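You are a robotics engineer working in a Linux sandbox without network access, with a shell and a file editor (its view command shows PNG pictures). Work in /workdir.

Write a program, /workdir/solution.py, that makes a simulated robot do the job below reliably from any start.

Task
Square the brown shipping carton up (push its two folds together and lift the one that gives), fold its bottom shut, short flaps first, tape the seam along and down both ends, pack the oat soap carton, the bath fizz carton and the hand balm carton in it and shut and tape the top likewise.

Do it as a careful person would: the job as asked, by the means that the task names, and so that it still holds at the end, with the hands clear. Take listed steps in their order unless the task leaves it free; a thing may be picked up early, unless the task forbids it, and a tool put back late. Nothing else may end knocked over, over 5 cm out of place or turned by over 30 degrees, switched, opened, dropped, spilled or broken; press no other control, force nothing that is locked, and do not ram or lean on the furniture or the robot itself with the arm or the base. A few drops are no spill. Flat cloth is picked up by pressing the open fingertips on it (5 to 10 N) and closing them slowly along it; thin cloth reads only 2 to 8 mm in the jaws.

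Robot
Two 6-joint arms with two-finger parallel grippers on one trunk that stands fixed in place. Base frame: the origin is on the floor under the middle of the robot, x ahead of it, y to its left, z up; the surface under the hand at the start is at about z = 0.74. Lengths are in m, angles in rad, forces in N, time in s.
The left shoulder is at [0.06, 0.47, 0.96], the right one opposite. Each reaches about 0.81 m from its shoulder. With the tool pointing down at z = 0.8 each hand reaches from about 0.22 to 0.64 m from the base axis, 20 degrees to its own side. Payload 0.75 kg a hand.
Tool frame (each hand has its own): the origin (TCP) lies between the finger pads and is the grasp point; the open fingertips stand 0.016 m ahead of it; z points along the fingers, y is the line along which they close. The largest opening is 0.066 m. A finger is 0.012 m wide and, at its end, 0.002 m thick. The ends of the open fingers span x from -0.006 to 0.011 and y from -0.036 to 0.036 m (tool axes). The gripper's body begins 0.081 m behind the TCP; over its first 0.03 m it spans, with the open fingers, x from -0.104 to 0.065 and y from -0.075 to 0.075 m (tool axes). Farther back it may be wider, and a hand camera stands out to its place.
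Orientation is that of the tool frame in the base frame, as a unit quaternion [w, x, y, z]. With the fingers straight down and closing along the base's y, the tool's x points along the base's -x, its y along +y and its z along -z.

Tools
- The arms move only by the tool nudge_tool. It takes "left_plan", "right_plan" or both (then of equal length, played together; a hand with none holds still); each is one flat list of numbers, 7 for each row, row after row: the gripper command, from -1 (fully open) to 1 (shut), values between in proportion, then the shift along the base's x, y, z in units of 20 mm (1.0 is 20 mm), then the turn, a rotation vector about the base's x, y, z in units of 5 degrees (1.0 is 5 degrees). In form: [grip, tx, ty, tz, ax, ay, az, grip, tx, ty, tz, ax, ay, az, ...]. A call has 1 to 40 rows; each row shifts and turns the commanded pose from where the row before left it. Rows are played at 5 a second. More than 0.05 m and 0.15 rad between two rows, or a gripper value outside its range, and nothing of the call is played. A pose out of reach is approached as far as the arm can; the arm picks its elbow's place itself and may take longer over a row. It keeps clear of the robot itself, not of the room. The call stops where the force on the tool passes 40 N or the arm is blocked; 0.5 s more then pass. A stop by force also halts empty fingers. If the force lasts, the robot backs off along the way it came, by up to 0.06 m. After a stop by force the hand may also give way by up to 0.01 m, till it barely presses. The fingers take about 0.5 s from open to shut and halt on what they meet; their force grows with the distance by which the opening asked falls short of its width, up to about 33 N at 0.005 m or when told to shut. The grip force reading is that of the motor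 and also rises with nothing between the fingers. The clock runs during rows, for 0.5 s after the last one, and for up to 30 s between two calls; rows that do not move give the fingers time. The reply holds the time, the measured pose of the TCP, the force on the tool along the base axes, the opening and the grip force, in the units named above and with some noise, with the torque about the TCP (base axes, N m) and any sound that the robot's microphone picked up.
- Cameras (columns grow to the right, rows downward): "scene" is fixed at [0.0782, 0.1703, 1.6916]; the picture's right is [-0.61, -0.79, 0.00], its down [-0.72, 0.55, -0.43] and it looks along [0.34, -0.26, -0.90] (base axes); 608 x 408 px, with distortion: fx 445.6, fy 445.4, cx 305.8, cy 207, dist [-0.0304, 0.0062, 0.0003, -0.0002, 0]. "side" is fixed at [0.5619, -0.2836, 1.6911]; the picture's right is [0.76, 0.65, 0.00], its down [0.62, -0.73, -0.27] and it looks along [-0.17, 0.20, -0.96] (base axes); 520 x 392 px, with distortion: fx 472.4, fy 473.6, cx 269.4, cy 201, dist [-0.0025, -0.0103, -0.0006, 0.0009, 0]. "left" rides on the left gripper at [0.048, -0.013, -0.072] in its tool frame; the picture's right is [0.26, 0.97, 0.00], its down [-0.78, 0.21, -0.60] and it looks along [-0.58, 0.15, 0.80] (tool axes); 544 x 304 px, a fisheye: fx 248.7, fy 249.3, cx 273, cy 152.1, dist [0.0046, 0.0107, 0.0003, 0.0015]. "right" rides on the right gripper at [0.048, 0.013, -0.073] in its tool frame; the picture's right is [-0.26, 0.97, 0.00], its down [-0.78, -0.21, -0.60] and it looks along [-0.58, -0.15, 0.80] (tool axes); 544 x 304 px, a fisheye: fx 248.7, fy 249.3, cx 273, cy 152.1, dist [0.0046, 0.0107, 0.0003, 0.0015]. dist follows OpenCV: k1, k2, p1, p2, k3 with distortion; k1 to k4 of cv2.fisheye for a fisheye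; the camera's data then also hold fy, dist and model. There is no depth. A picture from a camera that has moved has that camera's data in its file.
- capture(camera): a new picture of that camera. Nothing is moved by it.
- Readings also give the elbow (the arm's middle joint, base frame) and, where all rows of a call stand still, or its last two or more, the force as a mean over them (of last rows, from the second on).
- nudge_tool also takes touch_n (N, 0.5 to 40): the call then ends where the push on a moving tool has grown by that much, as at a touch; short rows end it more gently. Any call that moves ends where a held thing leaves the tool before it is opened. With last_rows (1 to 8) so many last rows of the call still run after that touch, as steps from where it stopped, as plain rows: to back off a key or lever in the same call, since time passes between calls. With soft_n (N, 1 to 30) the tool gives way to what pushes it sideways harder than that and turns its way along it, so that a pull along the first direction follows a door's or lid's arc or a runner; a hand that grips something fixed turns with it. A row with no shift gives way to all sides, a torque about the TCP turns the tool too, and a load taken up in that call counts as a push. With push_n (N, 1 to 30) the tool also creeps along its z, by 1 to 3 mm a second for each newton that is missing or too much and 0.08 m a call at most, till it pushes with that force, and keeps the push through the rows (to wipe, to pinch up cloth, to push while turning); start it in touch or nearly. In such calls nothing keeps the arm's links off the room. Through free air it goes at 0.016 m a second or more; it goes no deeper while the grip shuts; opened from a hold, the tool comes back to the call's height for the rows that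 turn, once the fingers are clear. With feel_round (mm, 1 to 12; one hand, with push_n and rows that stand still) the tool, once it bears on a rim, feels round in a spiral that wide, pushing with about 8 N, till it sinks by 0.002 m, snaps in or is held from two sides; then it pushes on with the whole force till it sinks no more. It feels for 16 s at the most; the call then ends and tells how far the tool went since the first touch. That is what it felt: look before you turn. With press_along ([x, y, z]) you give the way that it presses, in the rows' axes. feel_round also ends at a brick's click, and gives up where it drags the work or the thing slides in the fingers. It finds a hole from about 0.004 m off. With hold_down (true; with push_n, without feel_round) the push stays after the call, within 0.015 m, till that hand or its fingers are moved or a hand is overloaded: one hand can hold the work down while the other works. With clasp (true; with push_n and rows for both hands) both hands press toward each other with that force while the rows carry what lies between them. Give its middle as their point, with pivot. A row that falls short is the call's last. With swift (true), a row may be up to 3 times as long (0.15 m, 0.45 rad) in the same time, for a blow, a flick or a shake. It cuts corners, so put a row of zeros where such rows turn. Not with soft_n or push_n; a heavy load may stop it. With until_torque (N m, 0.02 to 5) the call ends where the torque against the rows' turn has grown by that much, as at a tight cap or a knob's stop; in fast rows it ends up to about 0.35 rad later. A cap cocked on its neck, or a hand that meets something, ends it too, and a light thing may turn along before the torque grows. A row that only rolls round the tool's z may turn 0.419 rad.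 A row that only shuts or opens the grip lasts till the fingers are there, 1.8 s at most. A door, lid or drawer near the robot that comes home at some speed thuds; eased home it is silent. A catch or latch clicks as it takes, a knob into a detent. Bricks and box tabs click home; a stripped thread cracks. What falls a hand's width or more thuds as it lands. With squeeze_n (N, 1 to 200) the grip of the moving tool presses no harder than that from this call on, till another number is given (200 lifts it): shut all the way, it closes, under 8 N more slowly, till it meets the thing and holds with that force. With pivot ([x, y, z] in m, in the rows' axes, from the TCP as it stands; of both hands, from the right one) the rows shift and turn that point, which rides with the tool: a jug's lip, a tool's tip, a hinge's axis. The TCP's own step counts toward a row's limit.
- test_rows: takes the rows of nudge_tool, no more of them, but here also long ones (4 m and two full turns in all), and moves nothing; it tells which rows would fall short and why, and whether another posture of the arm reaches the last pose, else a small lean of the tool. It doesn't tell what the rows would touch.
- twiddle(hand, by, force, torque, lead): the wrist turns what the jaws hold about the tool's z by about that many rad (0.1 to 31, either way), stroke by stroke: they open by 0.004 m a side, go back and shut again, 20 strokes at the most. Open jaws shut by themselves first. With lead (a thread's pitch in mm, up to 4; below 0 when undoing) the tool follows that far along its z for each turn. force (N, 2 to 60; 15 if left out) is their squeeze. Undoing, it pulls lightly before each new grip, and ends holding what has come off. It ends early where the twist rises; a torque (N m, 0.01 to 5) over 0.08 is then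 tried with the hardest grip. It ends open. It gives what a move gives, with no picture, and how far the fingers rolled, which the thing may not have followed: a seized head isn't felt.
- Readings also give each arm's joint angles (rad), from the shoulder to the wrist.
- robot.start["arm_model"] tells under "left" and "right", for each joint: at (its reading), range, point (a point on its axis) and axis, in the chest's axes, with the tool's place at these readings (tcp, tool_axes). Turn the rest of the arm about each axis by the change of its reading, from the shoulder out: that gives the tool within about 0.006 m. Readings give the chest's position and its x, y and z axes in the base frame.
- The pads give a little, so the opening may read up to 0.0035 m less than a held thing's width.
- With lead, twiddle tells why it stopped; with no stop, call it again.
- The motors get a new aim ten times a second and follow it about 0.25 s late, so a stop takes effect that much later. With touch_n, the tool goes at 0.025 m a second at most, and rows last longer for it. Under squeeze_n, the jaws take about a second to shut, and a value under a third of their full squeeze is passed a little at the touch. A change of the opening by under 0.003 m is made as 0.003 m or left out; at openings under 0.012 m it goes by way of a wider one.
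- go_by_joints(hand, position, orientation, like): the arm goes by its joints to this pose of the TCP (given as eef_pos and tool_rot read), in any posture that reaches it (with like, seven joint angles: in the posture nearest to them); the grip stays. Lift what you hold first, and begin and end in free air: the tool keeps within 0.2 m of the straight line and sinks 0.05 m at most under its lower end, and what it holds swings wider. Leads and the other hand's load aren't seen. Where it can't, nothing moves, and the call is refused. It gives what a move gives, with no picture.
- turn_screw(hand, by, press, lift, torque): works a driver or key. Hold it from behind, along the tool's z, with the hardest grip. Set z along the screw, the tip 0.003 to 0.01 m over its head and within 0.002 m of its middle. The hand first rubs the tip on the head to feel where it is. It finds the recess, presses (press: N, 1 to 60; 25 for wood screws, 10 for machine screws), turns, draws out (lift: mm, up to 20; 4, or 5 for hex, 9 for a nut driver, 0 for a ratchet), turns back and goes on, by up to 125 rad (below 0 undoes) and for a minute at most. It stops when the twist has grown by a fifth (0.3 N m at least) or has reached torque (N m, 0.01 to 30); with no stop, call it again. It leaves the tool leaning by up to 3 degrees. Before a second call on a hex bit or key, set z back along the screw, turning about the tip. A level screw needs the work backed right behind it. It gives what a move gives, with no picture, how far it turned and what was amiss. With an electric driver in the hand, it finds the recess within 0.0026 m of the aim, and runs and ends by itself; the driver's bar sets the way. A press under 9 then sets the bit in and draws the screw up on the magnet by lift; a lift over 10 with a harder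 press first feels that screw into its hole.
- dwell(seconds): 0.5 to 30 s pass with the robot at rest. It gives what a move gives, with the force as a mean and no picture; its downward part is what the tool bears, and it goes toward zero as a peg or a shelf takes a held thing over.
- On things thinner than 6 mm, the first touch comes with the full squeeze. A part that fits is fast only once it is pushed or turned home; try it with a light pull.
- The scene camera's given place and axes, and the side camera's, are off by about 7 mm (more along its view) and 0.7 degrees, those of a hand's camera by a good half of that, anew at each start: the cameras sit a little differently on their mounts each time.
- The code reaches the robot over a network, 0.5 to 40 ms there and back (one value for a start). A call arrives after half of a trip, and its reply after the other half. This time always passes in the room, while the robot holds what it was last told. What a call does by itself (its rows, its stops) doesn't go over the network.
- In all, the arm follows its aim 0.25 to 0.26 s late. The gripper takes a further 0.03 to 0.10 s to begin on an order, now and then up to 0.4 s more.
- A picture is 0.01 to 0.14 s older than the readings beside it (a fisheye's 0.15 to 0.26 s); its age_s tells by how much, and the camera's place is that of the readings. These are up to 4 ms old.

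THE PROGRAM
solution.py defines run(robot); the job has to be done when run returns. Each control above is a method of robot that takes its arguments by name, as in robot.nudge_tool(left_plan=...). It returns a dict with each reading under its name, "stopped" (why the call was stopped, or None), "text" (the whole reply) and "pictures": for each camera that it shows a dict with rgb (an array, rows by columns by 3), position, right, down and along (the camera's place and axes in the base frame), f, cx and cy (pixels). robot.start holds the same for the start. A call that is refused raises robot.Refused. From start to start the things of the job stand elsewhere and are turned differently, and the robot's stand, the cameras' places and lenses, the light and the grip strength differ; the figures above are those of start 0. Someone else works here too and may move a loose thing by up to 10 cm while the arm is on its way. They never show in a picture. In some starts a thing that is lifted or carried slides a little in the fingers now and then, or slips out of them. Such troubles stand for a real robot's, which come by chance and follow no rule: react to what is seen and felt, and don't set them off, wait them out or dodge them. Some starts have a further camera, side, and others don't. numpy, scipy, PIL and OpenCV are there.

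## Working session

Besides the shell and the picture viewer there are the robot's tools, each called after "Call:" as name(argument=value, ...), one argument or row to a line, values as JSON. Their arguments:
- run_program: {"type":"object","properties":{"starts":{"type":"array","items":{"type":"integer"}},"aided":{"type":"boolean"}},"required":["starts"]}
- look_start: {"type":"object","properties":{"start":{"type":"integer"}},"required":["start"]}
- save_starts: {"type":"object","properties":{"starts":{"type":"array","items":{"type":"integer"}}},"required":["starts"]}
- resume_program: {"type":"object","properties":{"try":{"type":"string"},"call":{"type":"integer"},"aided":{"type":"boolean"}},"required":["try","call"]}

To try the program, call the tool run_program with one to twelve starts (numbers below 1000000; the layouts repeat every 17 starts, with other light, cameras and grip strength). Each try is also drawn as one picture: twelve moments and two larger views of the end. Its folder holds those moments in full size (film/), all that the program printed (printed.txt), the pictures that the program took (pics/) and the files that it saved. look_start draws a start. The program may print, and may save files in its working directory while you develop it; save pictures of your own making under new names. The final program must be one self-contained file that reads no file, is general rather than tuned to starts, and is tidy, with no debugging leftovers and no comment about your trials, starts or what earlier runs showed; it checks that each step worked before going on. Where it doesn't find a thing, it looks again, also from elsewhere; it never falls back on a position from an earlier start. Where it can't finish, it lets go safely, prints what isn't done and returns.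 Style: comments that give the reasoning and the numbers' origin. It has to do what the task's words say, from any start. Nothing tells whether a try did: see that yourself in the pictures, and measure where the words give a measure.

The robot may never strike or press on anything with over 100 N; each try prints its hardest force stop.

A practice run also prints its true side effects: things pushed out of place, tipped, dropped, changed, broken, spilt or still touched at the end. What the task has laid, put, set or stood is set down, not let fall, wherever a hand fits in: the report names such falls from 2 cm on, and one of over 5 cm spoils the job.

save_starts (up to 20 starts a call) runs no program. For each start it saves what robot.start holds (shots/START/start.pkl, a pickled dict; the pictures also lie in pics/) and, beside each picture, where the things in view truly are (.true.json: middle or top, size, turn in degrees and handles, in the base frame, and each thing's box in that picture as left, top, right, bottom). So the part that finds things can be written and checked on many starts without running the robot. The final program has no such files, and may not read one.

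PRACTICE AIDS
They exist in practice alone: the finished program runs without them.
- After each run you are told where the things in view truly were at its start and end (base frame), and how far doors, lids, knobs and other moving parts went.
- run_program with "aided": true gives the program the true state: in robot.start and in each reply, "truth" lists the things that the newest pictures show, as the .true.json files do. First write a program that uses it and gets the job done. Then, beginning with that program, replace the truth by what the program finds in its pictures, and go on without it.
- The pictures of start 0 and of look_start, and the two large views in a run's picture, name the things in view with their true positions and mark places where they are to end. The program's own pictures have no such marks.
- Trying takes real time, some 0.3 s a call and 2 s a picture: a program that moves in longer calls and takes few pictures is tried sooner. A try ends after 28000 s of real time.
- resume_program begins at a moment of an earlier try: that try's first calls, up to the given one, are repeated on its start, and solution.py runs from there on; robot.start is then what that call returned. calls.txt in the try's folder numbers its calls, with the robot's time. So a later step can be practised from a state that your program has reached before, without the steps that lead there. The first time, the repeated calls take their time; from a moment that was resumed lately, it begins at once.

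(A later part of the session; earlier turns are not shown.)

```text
truly, parts that move: brown shipping carton front bottom flap turns from 90 (shut) to 0 (open) degrees: 0 at the start, 0 to 90.4 on the way, 90 at the end; brown shipping carton left bottom flap turns from 90 (shut) to 0 (open) degrees: 0 at the start, 0 to 159.5 on the way, 89.7 at the end; brown shipping carton back bottom flap turns from 90 (shut) to 0 (open) degrees: 0 at the start, 0 to 90.4 on the way, 90 at the end; brown shipping carton left wall turns from 90 (shut) to 0 (open) degrees: 2 at the start, 2 to 135 on the way, 88 at the end; brown shipping carton right bottom flap turns from 90 (shut) to 0 (open) degrees: -0 at the start, -0 to 155.7 on the way, 89.8 at the end; brown shipping carton back wall turns from 90 (shut) to 0 (open) degrees: 178 at the start, 45 to 178 on the way, 92 at the end; brown shipping carton left top flap turns from 90 (shut) to 0 (open) degrees: 0 at the start, 0 to 159.2 on the way, 90.2 at the end; brown shipping carton front top flap turns from 90 (shut) to 0 (open) degrees: 0 at the start, -0.2 to 90.3 on the way, 90.3 at the end
[#889 t1327] The carton is packed and taped shut.
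calls 889 t 1327 wall 1890

start 133: the program ran to its end; ended at 1346 s after 874 calls; force stops 0; side effects: none; picture: runs/097_start133/film.png
truly, at the start (base frame, m): brown shipping carton middle [0.431, -0.242, 0.742], turned -113.0 degrees; oat soap carton middle [0.467, 0.181, 0.764], turned 133.0 degrees; brown shipping carton inside top [0.39, -0.225, 0.818], turned -113.0 degrees; bath fizz carton middle [0.397, 0.136, 0.768], turned 133.0 degrees; hand balm carton middle [0.342, 0.077, 0.765], turned 133.0 degrees; green work board middle [0.402, 0.133, 0.744], turned 133.0 degrees; brown shipping carton back wall middle [0.373, -0.38, 0.751], turned to 178.0 degrees (shut 90.0, open 0.0); brown shipping carton left wall middle [0.445, -0.209, 0.748], turned to 2.0 degrees (shut 90.0, open 0.0); brown shipping carton back top flap middle [0.455, -0.414, 0.751], turned to 0.0 degrees (shut 90.0, open 0.0); brown shipping carton front top flap middle [0.513, -0.276, 0.742], turned to 0.0 degrees (shut 90.0, open 0.0); brown shipping carton left top flap middle [0.523, -0.242, 0.748], turned to 0.0 degrees (shut 90.0, open 0.0); brown shipping carton back bottom flap middle [0.291, -0.346, 0.751], turned to 0.0 degrees (shut 90.0, open 0.0); brown shipping carton front bottom flap middle [0.349, -0.207, 0.742], turned to 0.0 degrees (shut 90.0, open 0.0); brown shipping carton right wall middle [0.36, -0.413, 0.744], turned to 2.0 degrees (shut 90.0, open 0.0); brown shipping carton left bottom flap middle [0.367, -0.177, 0.748], turned to 0.0 degrees (shut 90.0, open 0.0); brown shipping carton right top flap middle [0.438, -0.445, 0.744], turned to -0.0 degrees (shut 90.0, open 0.0)
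truly, at the end (base frame, m): brown shipping carton middle [0.439, -0.076, 0.792], turned -36.0 degrees; oat soap carton middle [0.385, -0.097, 0.763], turned -126.0 degrees; brown shipping carton inside top [0.395, -0.139, 0.748], turned -36.0 degrees; hand balm carton middle [0.389, -0.136, 0.799], turned -125.0 degrees; brown shipping carton back top flap middle [0.373, -0.171, 0.843], turned to 90.5 degrees (shut 90.0, open 0.0); brown shipping carton back wall middle [0.351, -0.202, 0.792], turned to 90.7 degrees (shut 90.0, open 0.0); red tape gun middle [0.483, -0.6, 0.769], turned 24.0 degrees; brown shipping carton right top flap middle [0.455, -0.183, 0.836], turned to 94.6 degrees (shut 90.0, open 0.0); brown shipping carton right wall middle [0.486, -0.205, 0.792], turned to 89.3 degrees (shut 90.0, open 0.0); brown shipping carton left top flap middle [0.335, -0.096, 0.835], turned to 96.0 degrees (shut 90.0, open 0.0); brown shipping carton front top flap middle [0.417, -0.107, 0.843], turned to 90.7 degrees (shut 90.0, open 0.0); brown shipping carton back bottom flap middle [0.373, -0.171, 0.742], turned to 90.0 degrees (shut 90.0, open 0.0)
truly, parts that move: brown shipping carton back wall turns from 90 (shut) to 0 (open) degrees: 178 at the start, 45 to 178 on the way, 90.7 at the end; brown shipping carton left wall turns from 90 (shut) to 0 (open) degrees: 2 at the start, 2 to 135 on the way, 89.3 at the end; brown shipping carton back top flap turns from 90 (shut) to 0 (open) degrees: 0 at the start, -0.7 to 90.6 on the way, 90.5 at the end; brown shipping carton front top flap turns from 90 (shut) to 0 (open) degrees: 0 at the start, -0.3 to 90.7 on the way, 90.7 at the end; brown shipping carton left top flap turns from 90 (shut) to 0 (open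) degrees: 0 at the start, -0.8 to 156.1 on the way, 96 at the end; brown shipping carton back bottom flap turns from 90 (shut) to 0 (open) degrees: 0 at the start, 0 to 90.8 on the way, 90 at the end; brown shipping carton front bottom flap turns from 90 (shut) to 0 (open) degrees: 0 at the start, 0 to 91 on the way, 90 at the end; brown shipping carton right wall turns from 90 (shut) to 0 (open) degrees: 2 at the start, 2 to 135 on the way, 89.3 at the end
[#874 t1346] The carton is packed and taped shut.
calls 874 t 1346 wall 2017

start 134: the program ran to its end; ended at 805 s after 559 calls; force stops 0; side effects: none; picture: runs/097_start134/film.png
truly, at the start (base frame, m): brown shipping carton middle [0.343, -0.115, 0.742], turned -117.0 degrees; oat soap carton middle [0.345, 0.173, 0.764], turned -71.0 degrees; brown shipping carton inside top [0.303, -0.095, 0.818], turned -117.0 degrees; bath fizz carton middle [0.427, 0.185, 0.768], turned -71.0 degrees; hand balm carton middle [0.501, 0.215, 0.765], turned -71.0 degrees; green work board middle [0.424, 0.189, 0.744], turned -71.0 degrees; brown shipping carton left wall middle [0.359, -0.083, 0.748], turned to 2.0 degrees (shut 90.0, open 0.0); brown shipping carton left bottom flap middle [0.283, -0.045, 0.748], turned to 0.0 degrees (shut 90.0, open 0.0); brown shipping carton left top flap middle [0.435, -0.121, 0.748], turned to 0.0 degrees (shut 90.0, open 0.0); brown shipping carton front bottom flap middle [0.264, -0.075, 0.742], turned to 0.0 degrees (shut 90.0, open 0.0); brown shipping carton back wall middle [0.276, -0.248, 0.751], turned to 178.0 degrees (shut 90.0, open 0.0); brown shipping carton front top flap middle [0.422, -0.155, 0.742], turned to 0.0 degrees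 (shut 90.0, open 0.0); brown shipping carton back bottom flap middle [0.196, -0.208, 0.751], turned to 0.0 degrees (shut 90.0, open 0.0); brown shipping carton back top flap middle [0.355, -0.288, 0.751], turned to 0.0 degrees (shut 90.0, open 0.0); carton leaflet middle [0.61, -0.245, 0.873], turned -89.0 degrees
truly, at the end (base frame, m): brown shipping carton middle [0.297, -0.198, 0.866], turned -34.0 degrees; oat soap carton middle [0.345, 0.173, 0.764], turned -71.0 degrees; brown shipping carton inside top [0.34, -0.135, 0.911], turned -34.0 degrees; bath fizz carton middle [0.427, 0.185, 0.768], turned -71.0 degrees; hand balm carton middle [0.501, 0.215, 0.765], turned -71.0 degrees; red tape gun middle [0.443, -0.594, 0.769], turned 83.0 degrees; brown shipping carton back bottom flap middle [0.367, -0.107, 0.917], turned to 90.4 degrees (shut 90.0, open 0.0); brown shipping carton back wall middle [0.389, -0.075, 0.866], turned to 92.4 degrees (shut 90.0, open 0.0); brown shipping carton left bottom flap middle [0.281, -0.096, 0.911], turned to 93.1 degrees (shut 90.0, open 0.0); brown shipping carton right bottom flap middle [0.404, -0.177, 0.912], turned to 91.8 degrees (shut 90.0, open 0.0); brown shipping carton front bottom flap middle [0.318, -0.167, 0.917], turned to 90.4 degrees (shut 90.0, open 0.0); brown shipping carton left wall middle [0.251, -0.073, 0.866], turned to 87.6 degrees (shut 90.0, open 0.0); brown shipping carton back top flap middle [0.389, -0.076, 0.778], turned to 0.8 degrees (shut 90.0, open 0.0); brown shipping carton right wall middle [0.435, -0.2, 0.866], turned to 87.6 degrees (shut 90.0, open 0.0); brown shipping carton left top flap middle [0.251, -0.073, 0.782], turned to 0.0 degrees (shut 90.0, open 0.0); green work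 board middle [0.424, 0.189, 0.744], turned -71.0 degrees
truly, parts that move: brown shipping carton left wall turns from 90 (shut) to 0 (open) degrees: 2 at the start, 2 to 135 on the way, 87.6 at the end; brown shipping carton left bottom flap turns from 90 (shut) to 0 (open) degrees: 0 at the start, 0 to 159.5 on the way, 93.1 at the end; brown shipping carton left top flap turns from 90 (shut) to 0 (open) degrees: 0 at the start, 0 to 0 on the way, 0 at the end; brown shipping carton front bottom flap turns from 90 (shut) to 0 (open) degrees: 0 at the start, 0 to 90.5 on the way, 90.4 at the end; brown shipping carton back wall turns from 90 (shut) to 0 (open) degrees: 178 at the start, 45 to 178 on the way, 92.4 at the end; brown shipping carton front top flap turns from 90 (shut) to 0 (open) degrees: 0 at the start, 0 to 4.6 on the way, 1 at the end; brown shipping carton back bottom flap turns from 90 (shut) to 0 (open) degrees: 0 at the start, 0 to 90.4 on the way, 90.4 at the end; brown shipping carton back top flap turns from 90 (shut) to 0 (open) degrees: 0 at the start, -2.8 to 2.2 on the way, 0.8 at the end
[#308 t420] Trouble while closing its bottom: the tape gun slipped out of the right hand
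[#376 t514] Trouble while closing its bottom: stopped in row 4 (right hand): the force on the tool changed by as much as was asked; the commanded pose now lies on the row's line, as far along as the tool got
[#500 t729] Trouble while closing its bottom: the tape gun slipped out of the right hand
[#555 t801] Trouble while getting the fallen tape gun back: the tape gun slipped out of the right hand
stopped at 556
calls 556 t 801 wall 1150

start 135: the program ran to its end; ended at 1438 s after 979 calls; force stops 0; side effects: none; picture: runs/097_start135/film.png
truly, at the start (base frame, m): brown shipping carton middle [0.347, -0.189, 0.742], turned -97.0 degrees; oat soap carton middle [0.523, 0.086, 0.764], turned 82.0 degrees; brown shipping carton inside top [0.303, -0.184, 0.818], turned -97.0 degrees; bath fizz carton middle [0.444, 0.112, 0.768], turned 82.0 degrees; hand balm carton middle [0.364, 0.119, 0.765], turned 82.0 degrees; brown shipping carton back top flap middle [0.417, -0.349, 0.751], turned to 0.0 degrees (shut 90.0, open 0.0); brown shipping carton back wall middle [0.329, -0.338, 0.751], turned to 178.0 degrees (shut 90.0, open 0.0); brown shipping carton right top flap middle [0.409, -0.384, 0.744], turned to -0.0 degrees (shut 90.0, open 0.0); brown shipping carton right wall middle [0.324, -0.373, 0.744], turned to 2.0 degrees (shut 90.0, open 0.0); brown shipping carton front top flap middle [0.435, -0.2, 0.742], turned to 0.0 degrees (shut 90.0, open 0.0); brown shipping carton left top flap middle [0.436, -0.165, 0.748], turned to 0.0 degrees (shut 90.0, open 0.0); brown shipping carton back bottom flap middle [0.24, -0.327, 0.751], turned to 0.0 degrees (shut 90.0, open 0.0); brown shipping carton left wall middle [0.351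, -0.155, 0.748], turned to 2.0 degrees (shut 90.0, open 0.0); brown shipping carton right bottom flap middle [0.24, -0.363, 0.744], turned to -0.0 degrees (shut 90.0, open 0.0); carton leaflet middle [0.641, -0.271, 0.873], turned -98.0 degrees; brown shipping carton front bottom flap middle [0.259, -0.178, 0.742], turned to 0.0 degrees (shut 90.0, open 0.0)
truly, at the end (base frame, m): brown shipping carton middle [0.424, -0.083, 0.792], turned -39.0 degrees; oat soap carton middle [0.367, -0.106, 0.762], turned -128.0 degrees; brown shipping carton inside top [0.376, -0.143, 0.748], turned -39.0 degrees; bath fizz carton middle [0.409, -0.147, 0.766], turned -130.0 degrees; hand balm carton middle [0.371, -0.137, 0.799], turned -129.0 degrees; brown shipping carton back top flap middle [0.351, -0.173, 0.843], turned to 90.5 degrees (shut 90.0, open 0.0); brown shipping carton back wall middle [0.327, -0.203, 0.792], turned to 90.2 degrees (shut 90.0, open 0.0); brown shipping carton right top flap middle [0.433, -0.189, 0.837], turned to 93.4 degrees (shut 90.0, open 0.0); red tape gun middle [0.475, -0.582, 0.769], turned -2.0 degrees; brown shipping carton right wall middle [0.463, -0.213, 0.792], turned to 89.8 degrees (shut 90.0, open 0.0); brown shipping carton front top flap middle [0.4, -0.113, 0.843], turned to 90.5 degrees (shut 90.0, open 0.0); brown shipping carton left top flap middle [0.318, -0.097, 0.837], turned to 93.6 degrees (shut 90.0, open 0.0); brown shipping carton back bottom flap middle [0.351, -0.173, 0.742], turned to 90.0 degrees (shut 90.0, open 0.0); carton leaflet middle [0.641, -0.271, 0.873], turned -98.0 degrees
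truly, parts that move: brown shipping carton back top flap turns from 90 (shut) to 0 (open) degrees: 0 at the start, -1.7 to 90.7 on the way, 90.5 at the end; brown shipping carton back wall turns from 90 (shut) to 0 (open) degrees: 178 at the start, 45 to 178 on the way, 90.2 at the end; brown shipping carton right top flap turns from 90 (shut) to 0 (open) degrees: -0 at the start, -0 to 153.2 on the way, 93.4 at the end; brown shipping carton right wall turns from 90 (shut) to 0 (open) degrees: 2 at the start, 2 to 135 on the way, 89.8 at the end; brown shipping carton front top flap turns from 90 (shut) to 0 (open) degrees: 0 at the start, -1.3 to 90.7 on the way, 90.5 at the end; brown shipping carton left top flap turns from 90 (shut) to 0 (open) degrees: 0 at the start, -0.9 to 153.3 on the way, 93.6 at the end; brown shipping carton back bottom flap turns from 90 (shut) to 0 (open) degrees: 0 at the start, 0 to 91 on the way, 90 at the end; brown shipping carton left wall turns from 90 (shut) to 0 (open) degrees: 2 at the start, 2 to 135 on the way, 89.8 at the end
[#339 t524] Trouble while closing its bottom: the tape gun slipped out of the right hand
[#568 t839] Trouble while packing the bath fizz carton: the bath fizz carton slipped out of the left hand
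[#977 t1438] The carton is packed and taped shut.
calls 977 t 1438 wall 2027

start 136: the program ran to its end; ended at 1517 s after 1037 calls; force stops 0; side effects: none; picture: runs/097_start136/film.png
truly, at the start (base frame, m): brown shipping carton middle [0.375, -0.056, 0.742], turned -86.0 degrees; oat soap carton middle [0.446, 0.166, 0.764], turned 67.0 degrees; brown shipping carton inside top [0.331, -0.059, 0.818], turned -86.0 degrees; bath fizz carton middle [0.377, 0.212, 0.768], turned 67.0 degrees; hand balm carton middle [0.302, 0.239, 0.765], turned 67.0 degrees; brown shipping carton left wall middle [0.373, -0.021, 0.748], turned to 2.0 degrees (shut 90.0, open 0.0); brown shipping carton front bottom flap middle [0.287, -0.063, 0.742], turned to 0.0 degrees (shut 90.0, open 0.0); brown shipping carton left bottom flap middle [0.288, -0.027, 0.748], turned to 0.0 degrees (shut 90.0, open 0.0); brown shipping carton back wall middle [0.386, -0.206, 0.751], turned to 178.0 degrees (shut 90.0, open 0.0); brown shipping carton back bottom flap middle [0.297, -0.212, 0.751], turned to 0.0 degrees (shut 90.0, open 0.0); brown shipping carton left top flap middle [0.458, -0.015, 0.748], turned to 0.0 degrees (shut 90.0, open 0.0); brown shipping carton front top flap middle [0.464, -0.05, 0.742], turned to 0.0 degrees (shut 90.0, open 0.0); brown shipping carton back top flap middle [0.474, -0.2, 0.751], turned to 0.0 degrees (shut 90.0, open 0.0); green work board middle [0.377, 0.207, 0.744], turned 67.0 degrees; carton leaflet middle [0.718, -0.101, 0.873], turned -80.0 degrees
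truly, at the end (base frame, m): brown shipping carton middle [0.431, -0.083, 0.792], turned -39.0 degrees; oat soap carton middle [0.378, -0.105, 0.762], turned -128.0 degrees; brown shipping carton inside top [0.383, -0.143, 0.748], turned -39.0 degrees; bath fizz carton middle [0.415, -0.148, 0.766], turned 52.0 degrees; hand balm carton middle [0.387, -0.134, 0.8], turned 53.0 degrees; red tape gun middle [0.47, -0.472, 0.769], turned 11.0 degrees; brown shipping carton back top flap middle [0.363, -0.177, 0.843], turned to 90.2 degrees (shut 90.0, open 0.0); brown shipping carton back wall middle [0.34, -0.207, 0.792], turned to 92.4 degrees (shut 90.0, open 0.0); brown shipping carton right top flap middle [0.442, -0.192, 0.839], turned to 90.7 degrees (shut 90.0, open 0.0); brown shipping carton right wall middle [0.473, -0.215, 0.792], turned to 87.6 degrees (shut 90.0, open 0.0); green work board middle [0.377, 0.207, 0.744], turned 67.0 degrees; brown shipping carton front top flap middle [0.407, -0.113, 0.843], turned to 90.4 degrees (shut 90.0, open 0.0); brown shipping carton left top flap middle [0.328, -0.098, 0.838], turned to 92.2 degrees (shut 90.0, open 0.0); brown shipping carton back bottom flap middle [0.363, -0.177, 0.742], turned to 90.0 degrees (shut 90.0, open 0.0)
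truly, parts that move: brown shipping carton left wall turns from 90 (shut) to 0 (open) degrees: 2 at the start, 2 to 135 on the way, 87.6 at the end; brown shipping carton front bottom flap turns from 90 (shut) to 0 (open) degrees: 0 at the start, 0 to 90.5 on the way, 90 at the end; brown shipping carton left bottom flap turns from 90 (shut) to 0 (open) degrees: 0 at the start, 0 to 159.3 on the way, 89.7 at the end; brown shipping carton back wall turns from 90 (shut) to 0 (open) degrees: 178 at the start, 45 to 178 on the way, 92.4 at the end; brown shipping carton back bottom flap turns from 90 (shut) to 0 (open) degrees: 0 at the start, 0 to 90.4 on the way, 90 at the end; brown shipping carton left top flap turns from 90 (shut) to 0 (open) degrees: 0 at the start, -0.7 to 161.1 on the way, 92.2 at the end; brown shipping carton front top flap turns from 90 (shut) to 0 (open) degrees: 0 at the start, -0.7 to 90.4 on the way, 90.4 at the end; brown shipping carton back top flap turns from 90 (shut) to 0 (open) degrees: 0 at the start, -3.4 to 90.4 on the way, 90.2 at the end
[#269 t377] Trouble while closing its bottom: the tape gun does not sit well in the hand
[#408 t618] Trouble while closing its bottom: the tape gun slipped out of the right hand
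[#895 t1323] Trouble while closing its top: the tape gun slipped out of the right hand
[#1035 t1517] The carton is packed and taped shut.
calls 1035 t 1517 wall 2174

start 137: the program ran to its end; ended at 1477 s after 1030 calls; force stops 0; side effects: none; picture: runs/097_start137/film.png
truly, at the start (base frame, m): brown shipping carton middle [0.395, -0.142, 0.742], turned -52.0 degrees; oat soap carton middle [0.567, 0.205, 0.764], turned 145.0 degrees; brown shipping carton inside top [0.36, -0.17, 0.818], turned -52.0 degrees; bath fizz carton middle [0.507, 0.147, 0.768], turned 145.0 degrees; hand balm carton middle [0.465, 0.078, 0.765], turned 145.0 degrees; brown shipping carton left bottom flap middle [0.306, -0.167, 0.748], turned to 0.0 degrees (shut 90.0, open 0.0); brown shipping carton front bottom flap middle [0.325, -0.197, 0.742], turned to 0.0 degrees (shut 90.0, open 0.0); brown shipping carton left wall middle [0.373, -0.115, 0.748], turned to 2.0 degrees (shut 90.0, open 0.0); brown shipping carton back bottom flap middle [0.417, -0.315, 0.751], turned to 0.0 degrees (shut 90.0, open 0.0); brown shipping carton back wall middle [0.487, -0.261, 0.751], turned to 178.0 degrees (shut 90.0, open 0.0); brown shipping carton right bottom flap middle [0.442, -0.341, 0.744], turned to -0.0 degrees (shut 90.0, open 0.0); brown shipping carton left top flap middle [0.44, -0.062, 0.748], turned to 0.0 degrees (shut 90.0, open 0.0); brown shipping carton right wall middle [0.509, -0.288, 0.744], turned to 2.0 degrees (shut 90.0, open 0.0); brown shipping carton front top flap middle [0.465, -0.088, 0.742], turned to 0.0 degrees (shut 90.0, open 0.0); brown shipping carton back top flap middle [0.557, -0.206, 0.751], turned to 0.0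 degrees (shut 90.0, open 0.0); brown shipping carton right top flap middle [0.576, -0.236, 0.744], turned to -0.0 degrees (shut 90.0, open 0.0)
truly, at the end (base frame, m): brown shipping carton middle [0.423, -0.087, 0.792], turned -36.0 degrees; oat soap carton middle [0.367, -0.106, 0.763], turned -123.0 degrees; brown shipping carton inside top [0.378, -0.149, 0.748], turned -36.0 degrees; bath fizz carton middle [0.408, -0.15, 0.766], turned -125.0 degrees; hand balm carton middle [0.376, -0.139, 0.799], turned -125.0 degrees; brown shipping carton back top flap middle [0.356, -0.181, 0.843], turned to 90.3 degrees (shut 90.0, open 0.0); brown shipping carton back wall middle [0.334, -0.212, 0.792], turned to 90.5 degrees (shut 90.0, open 0.0); brown shipping carton right top flap middle [0.438, -0.193, 0.838], turned to 91.2 degrees (shut 90.0, open 0.0); brown shipping carton right wall middle [0.469, -0.215, 0.792], turned to 89.5 degrees (shut 90.0, open 0.0); red tape gun middle [0.505, -0.611, 0.769], turned 6.0 degrees; brown shipping carton left top flap middle [0.319, -0.106, 0.838], turned to 91.4 degrees (shut 90.0, open 0.0); brown shipping carton front top flap middle [0.401, -0.118, 0.843], turned to 90.4 degrees (shut 90.0, open 0.0); brown shipping carton back bottom flap middle [0.356, -0.181, 0.742], turned to 90.0 degrees (shut 90.0, open 0.0); brown shipping carton left wall middle [0.288, -0.084, 0.792], turned to 89.5 degrees (shut 90.0, open 0.0)
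truly, parts that move: brown shipping carton left bottom flap turns from 90 (shut) to 0 (open) degrees: 0 at the start, 0 to 159.7 on the way, 89.7 at the end; brown shipping carton front bottom flap turns from 90 (shut) to 0 (open) degrees: 0 at the start, -4.3 to 91 on the way, 90 at the end; brown shipping carton left wall turns from 90 (shut) to 0 (open) degrees: 2 at the start, 2 to 135 on the way, 89.5 at the end; brown shipping carton back bottom flap turns from 90 (shut) to 0 (open) degrees: 0 at the start, -3.3 to 90.8 on the way, 90 at the end; brown shipping carton back wall turns from 90 (shut) to 0 (open) degrees: 178 at the start, 45 to 178 on the way, 90.5 at the end; brown shipping carton right bottom flap turns from 90 (shut) to 0 (open) degrees: -0 at the start, -0 to 158.7 on the way, 89.9 at the end; brown shipping carton left top flap turns from 90 (shut) to 0 (open) degrees: 0 at the start, -0.5 to 157.8 on the way, 91.4 at the end; brown shipping carton right wall turns from 90 (shut) to 0 (open) degrees: 2 at the start, 2 to 135 on the way, 89.5 at the end
[#579 t830] Trouble while packing the bath fizz carton: the bath fizz carton slipped out of the left hand
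[#642 t906] Trouble while packing the bath fizz carton: the bath fizz carton was not where it had been seen
[#1029 t1477] The carton is packed and taped shut.
calls 1029 t 1477 wall 2095

start 138: the program ran to its end; ended at 1696 s after 1134 calls; force stops 0; side effects: none; picture: runs/097_start138/film.png
truly, at the start (base frame, m): oat soap carton middle [0.34, 0.063, 0.764], turned -76.0 degrees; brown shipping carton inside top [0.267, -0.254, 0.818], turned -69.0 degrees; bath fizz carton middle [0.423, 0.068, 0.768], turned -76.0 degrees; hand balm carton middle [0.499, 0.093, 0.765], turned -76.0 degrees; brown shipping carton back wall middle [0.361, -0.378, 0.751], turned to 178.0 degrees (shut 90.0, open 0.0); brown shipping carton back top flap middle [0.444, -0.347, 0.751], turned to 0.0 degrees (shut 90.0, open 0.0); brown shipping carton back bottom flap middle [0.278, -0.41, 0.751], turned to 0.0 degrees (shut 90.0, open 0.0); red tape gun middle [0.328, -0.621, 0.769], turned 7.0 degrees; carton leaflet middle [0.664, -0.302, 0.873], turned -95.0 degrees; brown shipping carton front top flap middle [0.392, -0.207, 0.742], turned to 0.0 degrees (shut 90.0, open 0.0); brown shipping carton front bottom flap middle [0.225, -0.269, 0.742], turned to 0.0 degrees (shut 90.0, open 0.0); brown shipping carton left wall middle [0.296, -0.205, 0.748], turned to 2.0 degrees (shut 90.0, open 0.0); brown shipping carton left top flap middle [0.376, -0.175, 0.748], turned to 0.0 degrees (shut 90.0, open 0.0); brown shipping carton left bottom flap middle [0.217, -0.235, 0.748], turned to 0.0 degrees (shut 90.0, open 0.0)
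truly, at the end (base frame, m): brown shipping carton middle [0.424, -0.1, 0.792], turned -34.0 degrees; oat soap carton middle [0.373, -0.128, 0.762], turned -124.0 degrees; brown shipping carton inside top [0.382, -0.164, 0.748], turned -34.0 degrees; bath fizz carton middle [0.414, -0.17, 0.766], turned 57.0 degrees; hand balm carton middle [0.383, -0.158, 0.799], turned 58.0 degrees; red tape gun middle [0.33, -0.619, 0.769], turned 6.0 degrees; brown shipping carton back top flap middle [0.365, -0.2, 0.843], turned to 90.2 degrees (shut 90.0, open 0.0); brown shipping carton back wall middle [0.344, -0.231, 0.792], turned to 92.3 degrees (shut 90.0, open 0.0); brown shipping carton right top flap middle [0.445, -0.208, 0.839], turned to 90.8 degrees (shut 90.0, open 0.0); brown shipping carton left top flap middle [0.323, -0.124, 0.839], turned to 90.2 degrees (shut 90.0, open 0.0); brown shipping carton front top flap middle [0.403, -0.132, 0.843], turned to 90.3 degrees (shut 90.0, open 0.0); brown shipping carton back bottom flap middle [0.365, -0.2, 0.742], turned to 90.0 degrees (shut 90.0, open 0.0); brown shipping carton left wall middle [0.291, -0.104, 0.792], turned to 87.7 degrees (shut 90.0, open 0.0); brown shipping carton left bottom flap middle [0.323, -0.124, 0.745], turned to 89.7 degrees (shut 90.0, open 0.0)
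truly, parts that move: brown shipping carton back wall turns from 90 (shut) to 0 (open) degrees: 178 at the start, 45 to 178 on the way, 92.3 at the end; brown shipping carton back top flap turns from 90 (shut) to 0 (open) degrees: 0 at the start, -1.6 to 90.4 on the way, 90.2 at the end; brown shipping carton back bottom flap turns from 90 (shut) to 0 (open) degrees: 0 at the start, 0 to 90.4 on the way, 90 at the end; brown shipping carton front top flap turns from 90 (shut) to 0 (open) degrees: 0 at the start, -0.5 to 90.4 on the way, 90.3 at the end; brown shipping carton front bottom flap turns from 90 (shut) to 0 (open) degrees: 0 at the start, 0 to 90.4 on the way, 90 at the end; brown shipping carton left wall turns from 90 (shut) to 0 (open) degrees: 2 at the start, 2 to 135 on the way, 87.7 at the end; brown shipping carton left top flap turns from 90 (shut) to 0 (open) degrees: 0 at the start, -0.7 to 151.9 on the way, 90.2 at the end; brown shipping carton left bottom flap turns from 90 (shut) to 0 (open) degrees: 0 at the start, 0 to 157.4 on the way, 89.7 at the end
[#313 t484] Trouble while closing its bottom: the tape gun slipped out of the right hand
[#874 t1294] Trouble while closing its top: the hands have no room there
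[#1046 t1589] Trouble while closing its top: the tape gun slipped out of the right hand
[#1132 t1696] The carton is packed and taped shut.
calls 1132 t 1696 wall 2344

start 139: the program ran to its end; ended at 1580 s after 1061 calls; force stops 0; side effects: none; picture: runs/097_start139/film.png
truly, at the start (base frame, m): brown shipping carton middle [0.438, -0.175, 0.742], turned -111.0 degrees; oat soap carton middle [0.607, 0.169, 0.764], turned 93.0 degrees; brown shipping carton inside top [0.396, -0.159, 0.818], turned -111.0 degrees; bath fizz carton middle [0.524, 0.18, 0.768], turned 93.0 degrees; hand balm carton middle [0.444, 0.17, 0.765], turned 93.0 degrees; brown shipping carton back wall middle [0.383, -0.314, 0.751], turned to 178.0 degrees (shut 90.0, open 0.0); brown shipping carton back top flap middle [0.466, -0.347, 0.751], turned to 0.0 degrees (shut 90.0, open 0.0); brown shipping carton back bottom flap middle [0.3, -0.282, 0.751], turned to 0.0 degrees (shut 90.0, open 0.0); brown shipping carton left wall middle [0.451, -0.142, 0.748], turned to 2.0 degrees (shut 90.0, open 0.0); brown shipping carton front top flap middle [0.52, -0.208, 0.742], turned to 0.0 degrees (shut 90.0, open 0.0); brown shipping carton front bottom flap middle [0.355, -0.142, 0.742], turned to 0.0 degrees (shut 90.0, open 0.0); brown shipping carton left top flap middle [0.53, -0.173, 0.748], turned to 0.0 degrees (shut 90.0, open 0.0); brown shipping carton left bottom flap middle [0.372, -0.111, 0.748], turned to 0.0 degrees (shut 90.0, open 0.0); carton leaflet middle [0.715, -0.208, 0.873], turned -79.0 degrees; green work board middle [0.526, 0.175, 0.744], turned 93.0 degrees; red tape gun middle [0.58, -0.601, 0.769], turned 10.0 degrees
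truly, at the end (base frame, m): brown shipping carton middle [0.427, -0.085, 0.792], turned -39.0 degrees; oat soap carton middle [0.373, -0.108, 0.762], turned -125.0 degrees; brown shipping carton inside top [0.378, -0.144, 0.748], turned -39.0 degrees; bath fizz carton middle [0.413, -0.148, 0.766], turned -129.0 degrees; hand balm carton middle [0.376, -0.14, 0.799], turned 52.0 degrees; brown shipping carton back top flap middle [0.359, -0.178, 0.843], turned to 90.2 degrees (shut 90.0, open 0.0); brown shipping carton back wall middle [0.334, -0.208, 0.792], turned to 92.5 degrees (shut 90.0, open 0.0); brown shipping carton right top flap middle [0.437, -0.194, 0.839], turned to 90.2 degrees (shut 90.0, open 0.0); brown shipping carton right wall middle [0.467, -0.217, 0.792], turned to 87.5 degrees (shut 90.0, open 0.0); brown shipping carton front top flap middle [0.403, -0.114, 0.843], turned to 90.3 degrees (shut 90.0, open 0.0); brown shipping carton left top flap middle [0.325, -0.098, 0.839], turned to 90.4 degrees (shut 90.0, open 0.0); brown shipping carton back bottom flap middle [0.359, -0.178, 0.742], turned to 90.0 degrees (shut 90.0, open 0.0); red tape gun middle [0.59, -0.598, 0.769], turned 8.0 degrees
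truly, parts that move: brown shipping carton back wall turns from 90 (shut) to 0 (open) degrees: 178 at the start, 45 to 178 on the way, 92.5 at the end; brown shipping carton back top flap turns from 90 (shut) to 0 (open) degrees: 0 at the start, -2.5 to 90.4 on the way, 90.2 at the end; brown shipping carton back bottom flap turns from 90 (shut) to 0 (open) degrees: 0 at the start, -1.9 to 90.4 on the way, 90 at the end; brown shipping carton left wall turns from 90 (shut) to 0 (open) degrees: 2 at the start, 2 to 135 on the way, 87.5 at the end; brown shipping carton front top flap turns from 90 (shut) to 0 (open) degrees: 0 at the start, 0 to 90.3 on the way, 90.3 at the end; brown shipping carton front bottom flap turns from 90 (shut) to 0 (open) degrees: 0 at the start, -2.3 to 90.5 on the way, 90 at the end; brown shipping carton left top flap turns from 90 (shut) to 0 (open) degrees: 0 at the start, -0.7 to 157.7 on the way, 90.4 at the end; brown shipping carton left bottom flap turns from 90 (shut) to 0 (open) degrees: 0 at the start, 0 to 158 on the way, 89.7 at the end
[#851 t1229] Trouble while closing its top: the tape gun does not sit well in the hand
[#1061 t1580] The carton is packed and taped shut.
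calls 1061 t 1580 wall 2267

start 140: the program ran to its end; ended at 1286 s after 869 calls; force stops 0; side effects: none; picture: runs/097_start140/film.png
truly, at the start (base frame, m): brown shipping carton middle [0.492, -0.207, 0.742], turned -84.0 degrees; oat soap carton middle [0.487, 0.091, 0.764], turned 71.0 degrees; brown shipping carton inside top [0.448, -0.212, 0.818], turned -84.0 degrees; bath fizz carton middle [0.414, 0.132, 0.768], turned 71.0 degrees; hand balm carton middle [0.337, 0.153, 0.765], turned 71.0 degrees; brown shipping carton left bottom flap middle [0.404, -0.181, 0.748], turned to 0.0 degrees (shut 90.0, open 0.0); brown shipping carton front bottom flap middle [0.404, -0.216, 0.742], turned to 0.0 degrees (shut 90.0, open 0.0); brown shipping carton left wall middle [0.489, -0.172, 0.748], turned to 2.0 degrees (shut 90.0, open 0.0); green work board middle [0.414, 0.127, 0.744], turned 71.0 degrees; brown shipping carton back bottom flap middle [0.418, -0.365, 0.751], turned to 0.0 degrees (shut 90.0, open 0.0); brown shipping carton back wall middle [0.507, -0.357, 0.751], turned to 178.0 degrees (shut 90.0, open 0.0); brown shipping carton right bottom flap middle [0.425, -0.4, 0.744], turned to -0.0 degrees (shut 90.0, open 0.0); brown shipping carton left top flap middle [0.573, -0.164, 0.748], turned to 0.0 degrees (shut 90.0, open 0.0); brown shipping carton front top flap middle [0.581, -0.199, 0.742], turned to 0.0 degrees (shut 90.0, open 0.0); brown shipping carton right wall middle [0.51, -0.392, 0.744], turned to 2.0 degrees (shut 90.0, open 0.0); brown shipping carton back top flap middle [0.595, -0.348, 0.751], turned to 0.0 degrees (shut 90.0, open 0.0)
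truly, at the end (base frame, m): brown shipping carton middle [0.439, -0.083, 0.792], turned -35.0 degrees; oat soap carton middle [0.385, -0.109, 0.762], turned -126.0 degrees; bath fizz carton middle [0.425, -0.151, 0.766], turned -126.0 degrees; hand balm carton middle [0.388, -0.144, 0.799], turned 53.0 degrees; brown shipping carton back top flap middle [0.37, -0.175, 0.843], turned to 90.4 degrees (shut 90.0, open 0.0); red tape gun middle [0.433, -0.599, 0.769], turned 8.0 degrees; brown shipping carton back wall middle [0.348, -0.206, 0.792], turned to 88.5 degrees (shut 90.0, open 0.0); brown shipping carton right top flap middle [0.454, -0.186, 0.837], turned to 92.7 degrees (shut 90.0, open 0.0); brown shipping carton right wall middle [0.485, -0.209, 0.792], turned to 91.5 degrees (shut 90.0, open 0.0); brown shipping carton left top flap middle [0.333, -0.103, 0.838], turned to 91.4 degrees (shut 90.0, open 0.0); brown shipping carton front top flap middle [0.417, -0.114, 0.843], turned to 90.4 degrees (shut 90.0, open 0.0); brown shipping carton back bottom flap middle [0.37, -0.175, 0.742], turned to 90.0 degrees (shut 90.0, open 0.0); brown shipping carton left wall middle [0.302, -0.08, 0.792], turned to 91.5 degrees (shut 90.0, open 0.0)
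truly, parts that move: brown shipping carton left bottom flap turns from 90 (shut) to 0 (open) degrees: 0 at the start, 0 to 157.1 on the way, 89.7 at the end; brown shipping carton front bottom flap turns from 90 (shut) to 0 (open) degrees: 0 at the start, 0 to 90.5 on the way, 90 at the end; brown shipping carton left wall turns from 90 (shut) to 0 (open) degrees: 2 at the start, 2 to 135 on the way, 91.5 at the end; brown shipping carton back bottom flap turns from 90 (shut) to 0 (open) degrees: 0 at the start, 0 to 90.4 on the way, 90 at the end; brown shipping carton back wall turns from 90 (shut) to 0 (open) degrees: 178 at the start, 45 to 178 on the way, 88.5 at the end; brown shipping carton right bottom flap turns from 90 (shut) to 0 (open) degrees: -0 at the start, -0 to 160.1 on the way, 89.8 at the end; brown shipping carton left top flap turns from 90 (shut) to 0 (open) degrees: 0 at the start, -1.3 to 156.6 on the way, 91.4 at the end; brown shipping carton front top flap turns from 90 (shut) to 0 (open) degrees: 0 at the start, -0.2 to 90.4 on the way, 90.4 at the end
[#869 t1286] The carton is packed and taped shut.
calls 869 t 1286 wall 1871

start 141: the program ran to its end; ended at 1951 s after 1312 calls; force stops 0; side effects: none; picture: runs/097_start141/film.png
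truly, at the start (base frame, m): brown shipping carton middle [0.499, -0.194, 0.742], turned -85.0 degrees; oat soap carton middle [0.558, 0.116, 0.764], turned 107.0 degrees; brown shipping carton inside top [0.454, -0.197, 0.818], turned -85.0 degrees; bath fizz carton middle [0.475, 0.106, 0.768], turned 107.0 degrees; hand balm carton middle [0.4, 0.078, 0.765], turned 107.0 degrees; green work board middle [0.478, 0.102, 0.744], turned 107.0 degrees; brown shipping carton left bottom flap middle [0.411, -0.166, 0.748], turned to 0.0 degrees (shut 90.0, open 0.0); brown shipping carton front bottom flap middle [0.41, -0.201, 0.742], turned to 0.0 degrees (shut 90.0, open 0.0); brown shipping carton back bottom flap middle [0.423, -0.351, 0.751], turned to 0.0 degrees (shut 90.0, open 0.0); brown shipping carton left wall middle [0.496, -0.159, 0.748], turned to 2.0 degrees (shut 90.0, open 0.0); brown shipping carton right bottom flap middle [0.43, -0.385, 0.744], turned to -0.0 degrees (shut 90.0, open 0.0); brown shipping carton back wall middle [0.511, -0.343, 0.751], turned to 178.0 degrees (shut 90.0, open 0.0); brown shipping carton right wall middle [0.514, -0.378, 0.744], turned to 2.0 degrees (shut 90.0, open 0.0); brown shipping carton left top flap middle [0.58, -0.151, 0.748], turned to 0.0 degrees (shut 90.0, open 0.0); brown shipping carton front top flap middle [0.587, -0.186, 0.742], turned to 0.0 degrees (shut 90.0, open 0.0); brown shipping carton back top flap middle [0.6, -0.335, 0.751], turned to 0.0 degrees (shut 90.0, open 0.0)
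truly, at the end (base frame, m): brown shipping carton middle [0.434, -0.074, 0.792], turned -35.0 degrees; oat soap carton middle [0.384, -0.1, 0.762], turned -124.0 degrees; brown shipping carton inside top [0.391, -0.138, 0.748], turned -35.0 degrees; bath fizz carton middle [0.424, -0.144, 0.766], turned -124.0 degrees; hand balm carton middle [0.388, -0.135, 0.799], turned 57.0 degrees; brown shipping carton back top flap middle [0.373, -0.173, 0.843], turned to 90.2 degrees (shut 90.0, open 0.0); brown shipping carton back wall middle [0.352, -0.204, 0.792], turned to 92.2 degrees (shut 90.0, open 0.0); brown shipping carton right top flap middle [0.453, -0.182, 0.839], turned to 90.1 degrees (shut 90.0, open 0.0); brown shipping carton right wall middle [0.485, -0.203, 0.792], turned to 87.8 degrees (shut 90.0, open 0.0); brown shipping carton left top flap middle [0.333, -0.096, 0.839], turned to 90.4 degrees (shut 90.0, open 0.0); brown shipping carton front top flap middle [0.412, -0.106, 0.843], turned to 90.3 degrees (shut 90.0, open 0.0); brown shipping carton back bottom flap middle [0.373, -0.173, 0.742], turned to 90.0 degrees (shut 90.0, open 0.0)
truly, parts that move: brown shipping carton left bottom flap turns from 90 (shut) to 0 (open) degrees: 0 at the start, 0 to 157.7 on the way, 89.7 at the end; brown shipping carton front bottom flap turns from 90 (shut) to 0 (open) degrees: 0 at the start, 0 to 90.4 on the way, 90 at the end; brown shipping carton back bottom flap turns from 90 (shut) to 0 (open) degrees: 0 at the start, 0 to 90.4 on the way, 90 at the end; brown shipping carton left wall turns from 90 (shut) to 0 (open) degrees: 2 at the start, 2 to 135 on the way, 87.8 at the end; brown shipping carton right bottom flap turns from 90 (shut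) to 0 (open) degrees: -0 at the start, -0 to 157.2 on the way, 89.8 at the end; brown shipping carton back wall turns from 90 (shut) to 0 (open) degrees: 178 at the start, 45 to 178 on the way, 92.2 at the end; brown shipping carton right wall turns from 90 (shut) to 0 (open) degrees: 2 at the start, 2 to 135 on the way, 87.8 at the end; brown shipping carton left top flap turns from 90 (shut) to 0 (open) degrees: 0 at the start, -0.7 to 155.8 on the way, 90.4 at the end
[#385 t576] The tape does not cover the seam and both ends.
[#438 t648] Trouble while closing its bottom: the tape gun slipped out of the right hand
[#485 t704] The tape does not cover the seam and both ends.
[#598 t875] Trouble while closing its bottom: the tape was not heard to unwind
[#659 t958] The tape does not cover the seam and both ends.
[#1311 t1951] The carton is packed and taped shut.
calls 1311 t 1951 wall 2792
```

```bash
cd /workdir && for d in runs/097_start*; do grep -B3 -A3 -E "^REFUSED.*slipped" $d/log.txt | grep -vE "^(MARK|PRINT|STEP|DID)" | sed -E 's/C\[.*red/red/' | cut -c1-150 | sed "s/^/${d:14} /"; done | head -120
```

```text
134 #306 nu fetch_gun:1928 t415 r[0.413 -0.622 0.791] e[-0 -1 -0][-0 -0 -0] F[1 0 2] w50 
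134 #307 nu fetch_gun:1930 t417 r[0.412 -0.621 0.751] e[-1 -0 0][-0 -0 -0] F[1 -0 1] w50 
134 #308 nu take_gun:1898 t420 r[0.410 -0.620 0.749] e[-3 1 -2][0 0 -0] F[-1 1 -1] w23 
134 REFUSED fetch_gun:1933 the tape gun slipped out of the right hand
134 #309 ca peek:47 t420   red [0.448, -0.612, 0.769] y-20 t0
134 --
134 #498 nu stand_off:1999 t726 r[0.435 -0.517 1.005] e[0 -1 2][-0 -0 0] F[0 0 -3] w22 
134 #499 go go_by_joints:575 t727 l[0.432 0.192 1.026] e[2 0 -2][-0 0 -0] F[2 -2 1] w49 
134 #500 go go_by_joints:575 t729 l[0.301 0.450 1.031] e[1 0 1][-0 -0 -0] F[2 -1 1] w49 
134 REFUSED return_gun:1956 the tape gun slipped out of the right hand
134 #501 ca peek:47 t729   red [0.457, -0.384, 0.769] y95 t0
134 --
134 #553 nu take_gun:1897 t798 r[0.459 -0.644 0.749] e[-1 0 -2][0 -0 -0] F[-1 2 1] w50 
134 #554 nu take_gun:1897 t799 r[0.463 -0.646 0.753] e[3 -2 2][-0 -0 0] F[1 -1 0] w50 
134 #555 nu take_gun:1898 t801 r[0.463 -0.647 0.753] e[3 -2 2][-0 -0 0] F[0 -0 1] w22 
134 REFUSED fetch_gun:1933 the tape gun slipped out of the right hand
134 #556 ca peek:47 t801   red [0.443, -0.594, 0.769] y83 t0
135 #337 nu return_gun:1956 t521 r[0.397 -0.580 0.967] e[0 0 2][-0 -0 1] F[-2 1 -5] w22 
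135 #338 nu return_gun:1956 t523 r[0.396 -0.585 0.903] e[1 -4 5][-1 -1 0] F[-1 -1 -2] w22 
135 #339 nu return_gun:1957 t524 r[0.395 -0.578 0.899] e[-1 4 -2][0 0 0] F[0 0 -3] w22 
135 REFUSED return_gun:1958 the tape gun slipped out of the right hand
135 #340 ca peek:47 t524   red [0.473, -0.607, 0.769] y6 t0
135 --
135 #566 nu pick_up:2319 t836 l[0.448 0.113 0.770] e[1 -1 0][-0 -0 -0] F[-2 2 0] w64 
135 #567 nu pick_up:2319 t837 l[0.446 0.114 0.769] e[-1 0 -0][0 1 0] F[-2 2 1] w64 
135 #568 nu pick_up:2320 t839 l[0.446 0.114 0.769] e[-1 0 -0][0 1 0] F[0 1 3] w47 
135 REFUSED pick_up:2326 the bath fizz carton slipped out of the left hand
135 #569 ca peek:47 t839   C[0.445, -0.22, 0.792] y-80 t90 bB91 bT0 bW90 fB91 fT0 lT-1 lW90 rB95 rT0 rW90 bath[0.442, 0.115, 0.768] y82 t0 hand[0.364, 0.1
136 #406 nu stand_off:1999 t615 r[0.437 -0.516 0.995] e[3 -1 2][-0 -0 0] F[-1 -1 -3] w22 
136 #407 go go_by_joints:575 t616 l[0.424 0.198 1.023] e[2 1 -1][0 0 -0] F[2 -1 -0] w49 
136 #408 go go_by_joints:575 t618 l[0.301 0.449 1.032] e[1 -1 2][-0 -0 -0] F[2 -1 1] w49 
136 REFUSED return_gun:1956 the tape gun slipped out of the right hand
136 #409 ca peek:47 t618   red [0.298, -0.596, 0.791] y82 t90
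136 --
136 #893 nu stand_off:1999 t1317 r[0.255 -0.019 1.139] e[1 -1 -3][-0 -0 -0] F[-1 1 -5] w23 
136 #894 nu stand_off:1999 t1320 r[0.392 -0.220 1.185] e[1 -1 -1][-0 0 -0] F[2 2 -3] w22 
136 #895 nu stand_off:1999 t1323 r[0.384 -0.388 1.257] e[0 -0 0][-0 0 -0] F[2 0 -2] w22 
136 REFUSED stand_off:1999 the tape gun slipped out of the right hand
136 #896 ca peek:47 t1323   C[0.431, -0.083, 0.792] y-39 t90 bB90 bT90 bW92 fB90 fT90 lB90 lT92 lW88 rT91 rW88 bath[0.415, -0.148, 0.766] y52 t6 cart[0.71
137 #577 nu pick_up:2319 t827 l[0.512 0.152 0.766] e[-2 2 -3][1 1 0] F[-1 1 1] w64 
137 #578 nu pick_up:2319 t828 l[0.514 0.150 0.766] e[0 1 -3][0 -0 0] F[1 -0 -0] w64 
137 #579 nu pick_up:2320 t830 l[0.514 0.151 0.765] e[0 1 -3][-0 -0 0] F[-0 -0 1] w48 
137 REFUSED pick_up:2326 the bath fizz carton slipped out of the left hand
137 #580 ca peek:47 t830   C[0.44, -0.144, 0.792] y-79 t90 bB90 bT1 bW90 fB90 fT0 lB92 lT-0 lW90 rT0 rW90 bath[0.507, 0.148, 0.768] y145 t0 hand[0.465, 0.
138 #311 nu stand_off:1999 t481 r[0.430 -0.519 0.997] e[1 -2 1][-0 -0 -0] F[-0 -0 -3] w22 
138 #312 go go_by_joints:575 t482 l[0.450 0.181 1.032] e[2 2 -2][0 -0 0] F[3 -2 0] w49 
138 #313 go go_by_joints:575 t484 l[0.300 0.450 1.031] e[0 0 1][0 -0 0] F[2 -0 2] w49 
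138 REFUSED return_gun:1956 the tape gun slipped out of the right hand
138 #314 ca peek:47 t484   red [0.425, -0.496, 0.79] y92 t90
138 --
138 #1044 go go_by_joints:575 t1583 l[0.479 0.181 1.011] e[2 1 -3][0 0 0] F[3 -2 -1] w49 
138 #1045 go go_by_joints:575 t1585 l[0.300 0.450 1.031] e[0 -0 1][-0 0 -0] F[2 0 1] w49 
138 #1046 nu return_gun:1956 t1589 r[0.378 -0.589 0.947] e[-1 -1 2][-0 -0 0] F[0 -1 -3] w22 
138 REFUSED return_gun:1956 the tape gun slipped out of the right hand
138 #1047 ca peek:47 t1589   red [0.374, -0.647, 0.769] y46 t0
141 #436 nu fetch_gun:1930 t645 r[0.599 -0.632 0.751] e[0 -1 0][-0 -0 -0] F[1 0 0] w50 
141 #437 nu take_gun:1897 t646 r[0.599 -0.632 0.751] e[-0 -1 -0][-0 -0 -0] F[1 -1 0] w50 
141 #438 nu take_gun:1898 t648 r[0.598 -0.631 0.749] e[-2 -0 -2][0 0 0] F[-4 1 2] w22 
141 REFUSED fetch_gun:1933 the tape gun slipped out of the right hand
141 #439 ca peek:47 t648   red [0.562, -0.623, 0.769] y12 t0
```

```bash
cd /workdir && grep -E "MARK|DID" runs/097_start138/log.txt | head -12 | tr '\n' ';'; echo; awk '/^#29[6-9] |^#30[0-9] |^#31[0-4] /' runs/097_start138/log.txt | sed -E 's/C\[.*red/red/' | cut -c1-170; sed -n '311,316p' runs/097_start138/calls.txt; for s in 134:500 136:408 135:339 138:1046; do sed -n "$((${s#*:}-1)),$((${s#*:}+4))p" runs/097_start${s%:*}/calls.txt | tr '\n' ';'; echo; done
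```

```text
MARK 68 call 68;MARK 128 call 128;MARK 157 call 157;DID tuck;MARK 210 call 210;DID fold;MARK 243 call 243;DID fetch_gun;MARK 261 call 261;DID run_tape;MARK 306 call 306;MARK 314 call 314;
#296 nu lead:2023 t447 r[0.156 -0.040 1.007] e[3 -5 -10][-0 0 -1] F[-3 4 -5] w24 
#297 nu lead:2023 t449 r[0.161 -0.042 1.014] e[3 -3 -7][-1 -0 -0] F[-4 4 -4] w24 
#298 nu lead:2023 t450 r[0.166 -0.046 1.021] e[2 -1 -7][-0 -0 0] F[-5 7 -2] w23 
#299 nu lead:2023 t451 r[0.172 -0.049 1.027] e[-0 1 -7][0 -0 -0] F[-4 6 -2] w23 
#300 nu lead:2023 t453 r[0.177 -0.053 1.032] e[-2 2 -7][0 0 0] F[-5 6 -2] w23 
#301 nu lead:2023 t454 r[0.184 -0.057 1.038] e[-3 3 -5][1 -0 0] F[-4 6 -1] w23 
#302 nu lead:2023 t456 r[0.190 -0.060 1.043] e[-4 6 -5][1 -0 0] F[-6 5 1] w23 
#303 nu lead:2023 t457 r[0.195 -0.064 1.047] e[-7 7 -4][1 0 1] F[-6 6 2] w23 
#304 nu lead:2023 t461 r[0.150 -0.038 1.014] e[2 -5 -9][1 1 -1] F[1 -2 -5] w24  heard: snap
#305 nu lead:2023 t465 r[0.178 -0.052 1.144] e[4 -2 -7][-0 0 -0] F[-0 -0 -6] w23 
#306 nu lead:2023 t469 l[0.372 -0.135 0.966] e[-2 -2 -3][1 0 -0] F[0 -2 -1] w49 
#307 nu stand_off:1999 t471 r[0.196 -0.114 1.252] e[-3 1 -0][0 0 -0] F[0 -3 -6] w23 
#308 nu stand_off:1999 t474 r[0.347 -0.215 1.189] e[-1 2 -2][0 -0 -0] F[2 2 -2] w23 
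#309 nu stand_off:1999 t476 r[0.418 -0.360 1.160] e[1 -1 1][-0 -0 -0] F[4 0 -3] w22 
#310 nu stand_off:1999 t478 r[0.429 -0.517 1.167] e[-2 -2 -0][-0 0 -0] F[3 -2 -2] w22 
#311 nu stand_off:1999 t481 r[0.430 -0.519 0.997] e[1 -2 1][-0 -0 -0] F[-0 -0 -3] w22 
#312 go go_by_joints:575 t482 l[0.450 0.181 1.032] e[2 2 -2][0 -0 0] F[3 -2 0] w49 
#313 go go_by_joints:575 t484 l[0.300 0.450 1.031] e[0 0 1][0 -0 0] F[2 -0 2] w49 
#314 ca peek:47 t484   red [0.425, -0.496, 0.79] y92 t90
311 480.6 s nudge_tool
312 482.2 s go_by_joints
313 483.6 s go_by_joints
314 486.4 s nudge_tool
315 486.4 s capture
316 488.4 s nudge_tool
499 726.0 s nudge_tool;500 727.4 s go_by_joints;501 728.8 s go_by_joints;502 730.7 s nudge_tool;503 730.7 s capture;504 732.5 s nudge_tool;
407 616.5 s go_by_joints;408 617.8 s go_by_joints;409 621.8 s nudge_tool;410 621.8 s capture;411 623.9 s nudge_tool;412 624.9 s nudge_tool;
338 522.8 s nudge_tool;339 524.0 s nudge_tool;340 527.4 s nudge_tool;341 527.4 s capture;342 532.0 s nudge_tool;343 533.0 s nudge_tool;
1045 1583.3 s go_by_joints;1046 1584.9 s go_by_joints;1047 1588.7 s nudge_tool;1048 1591.5 s nudge_tool;1049 1591.6 s capture;1050 1594.5 s nudge_tool;
```

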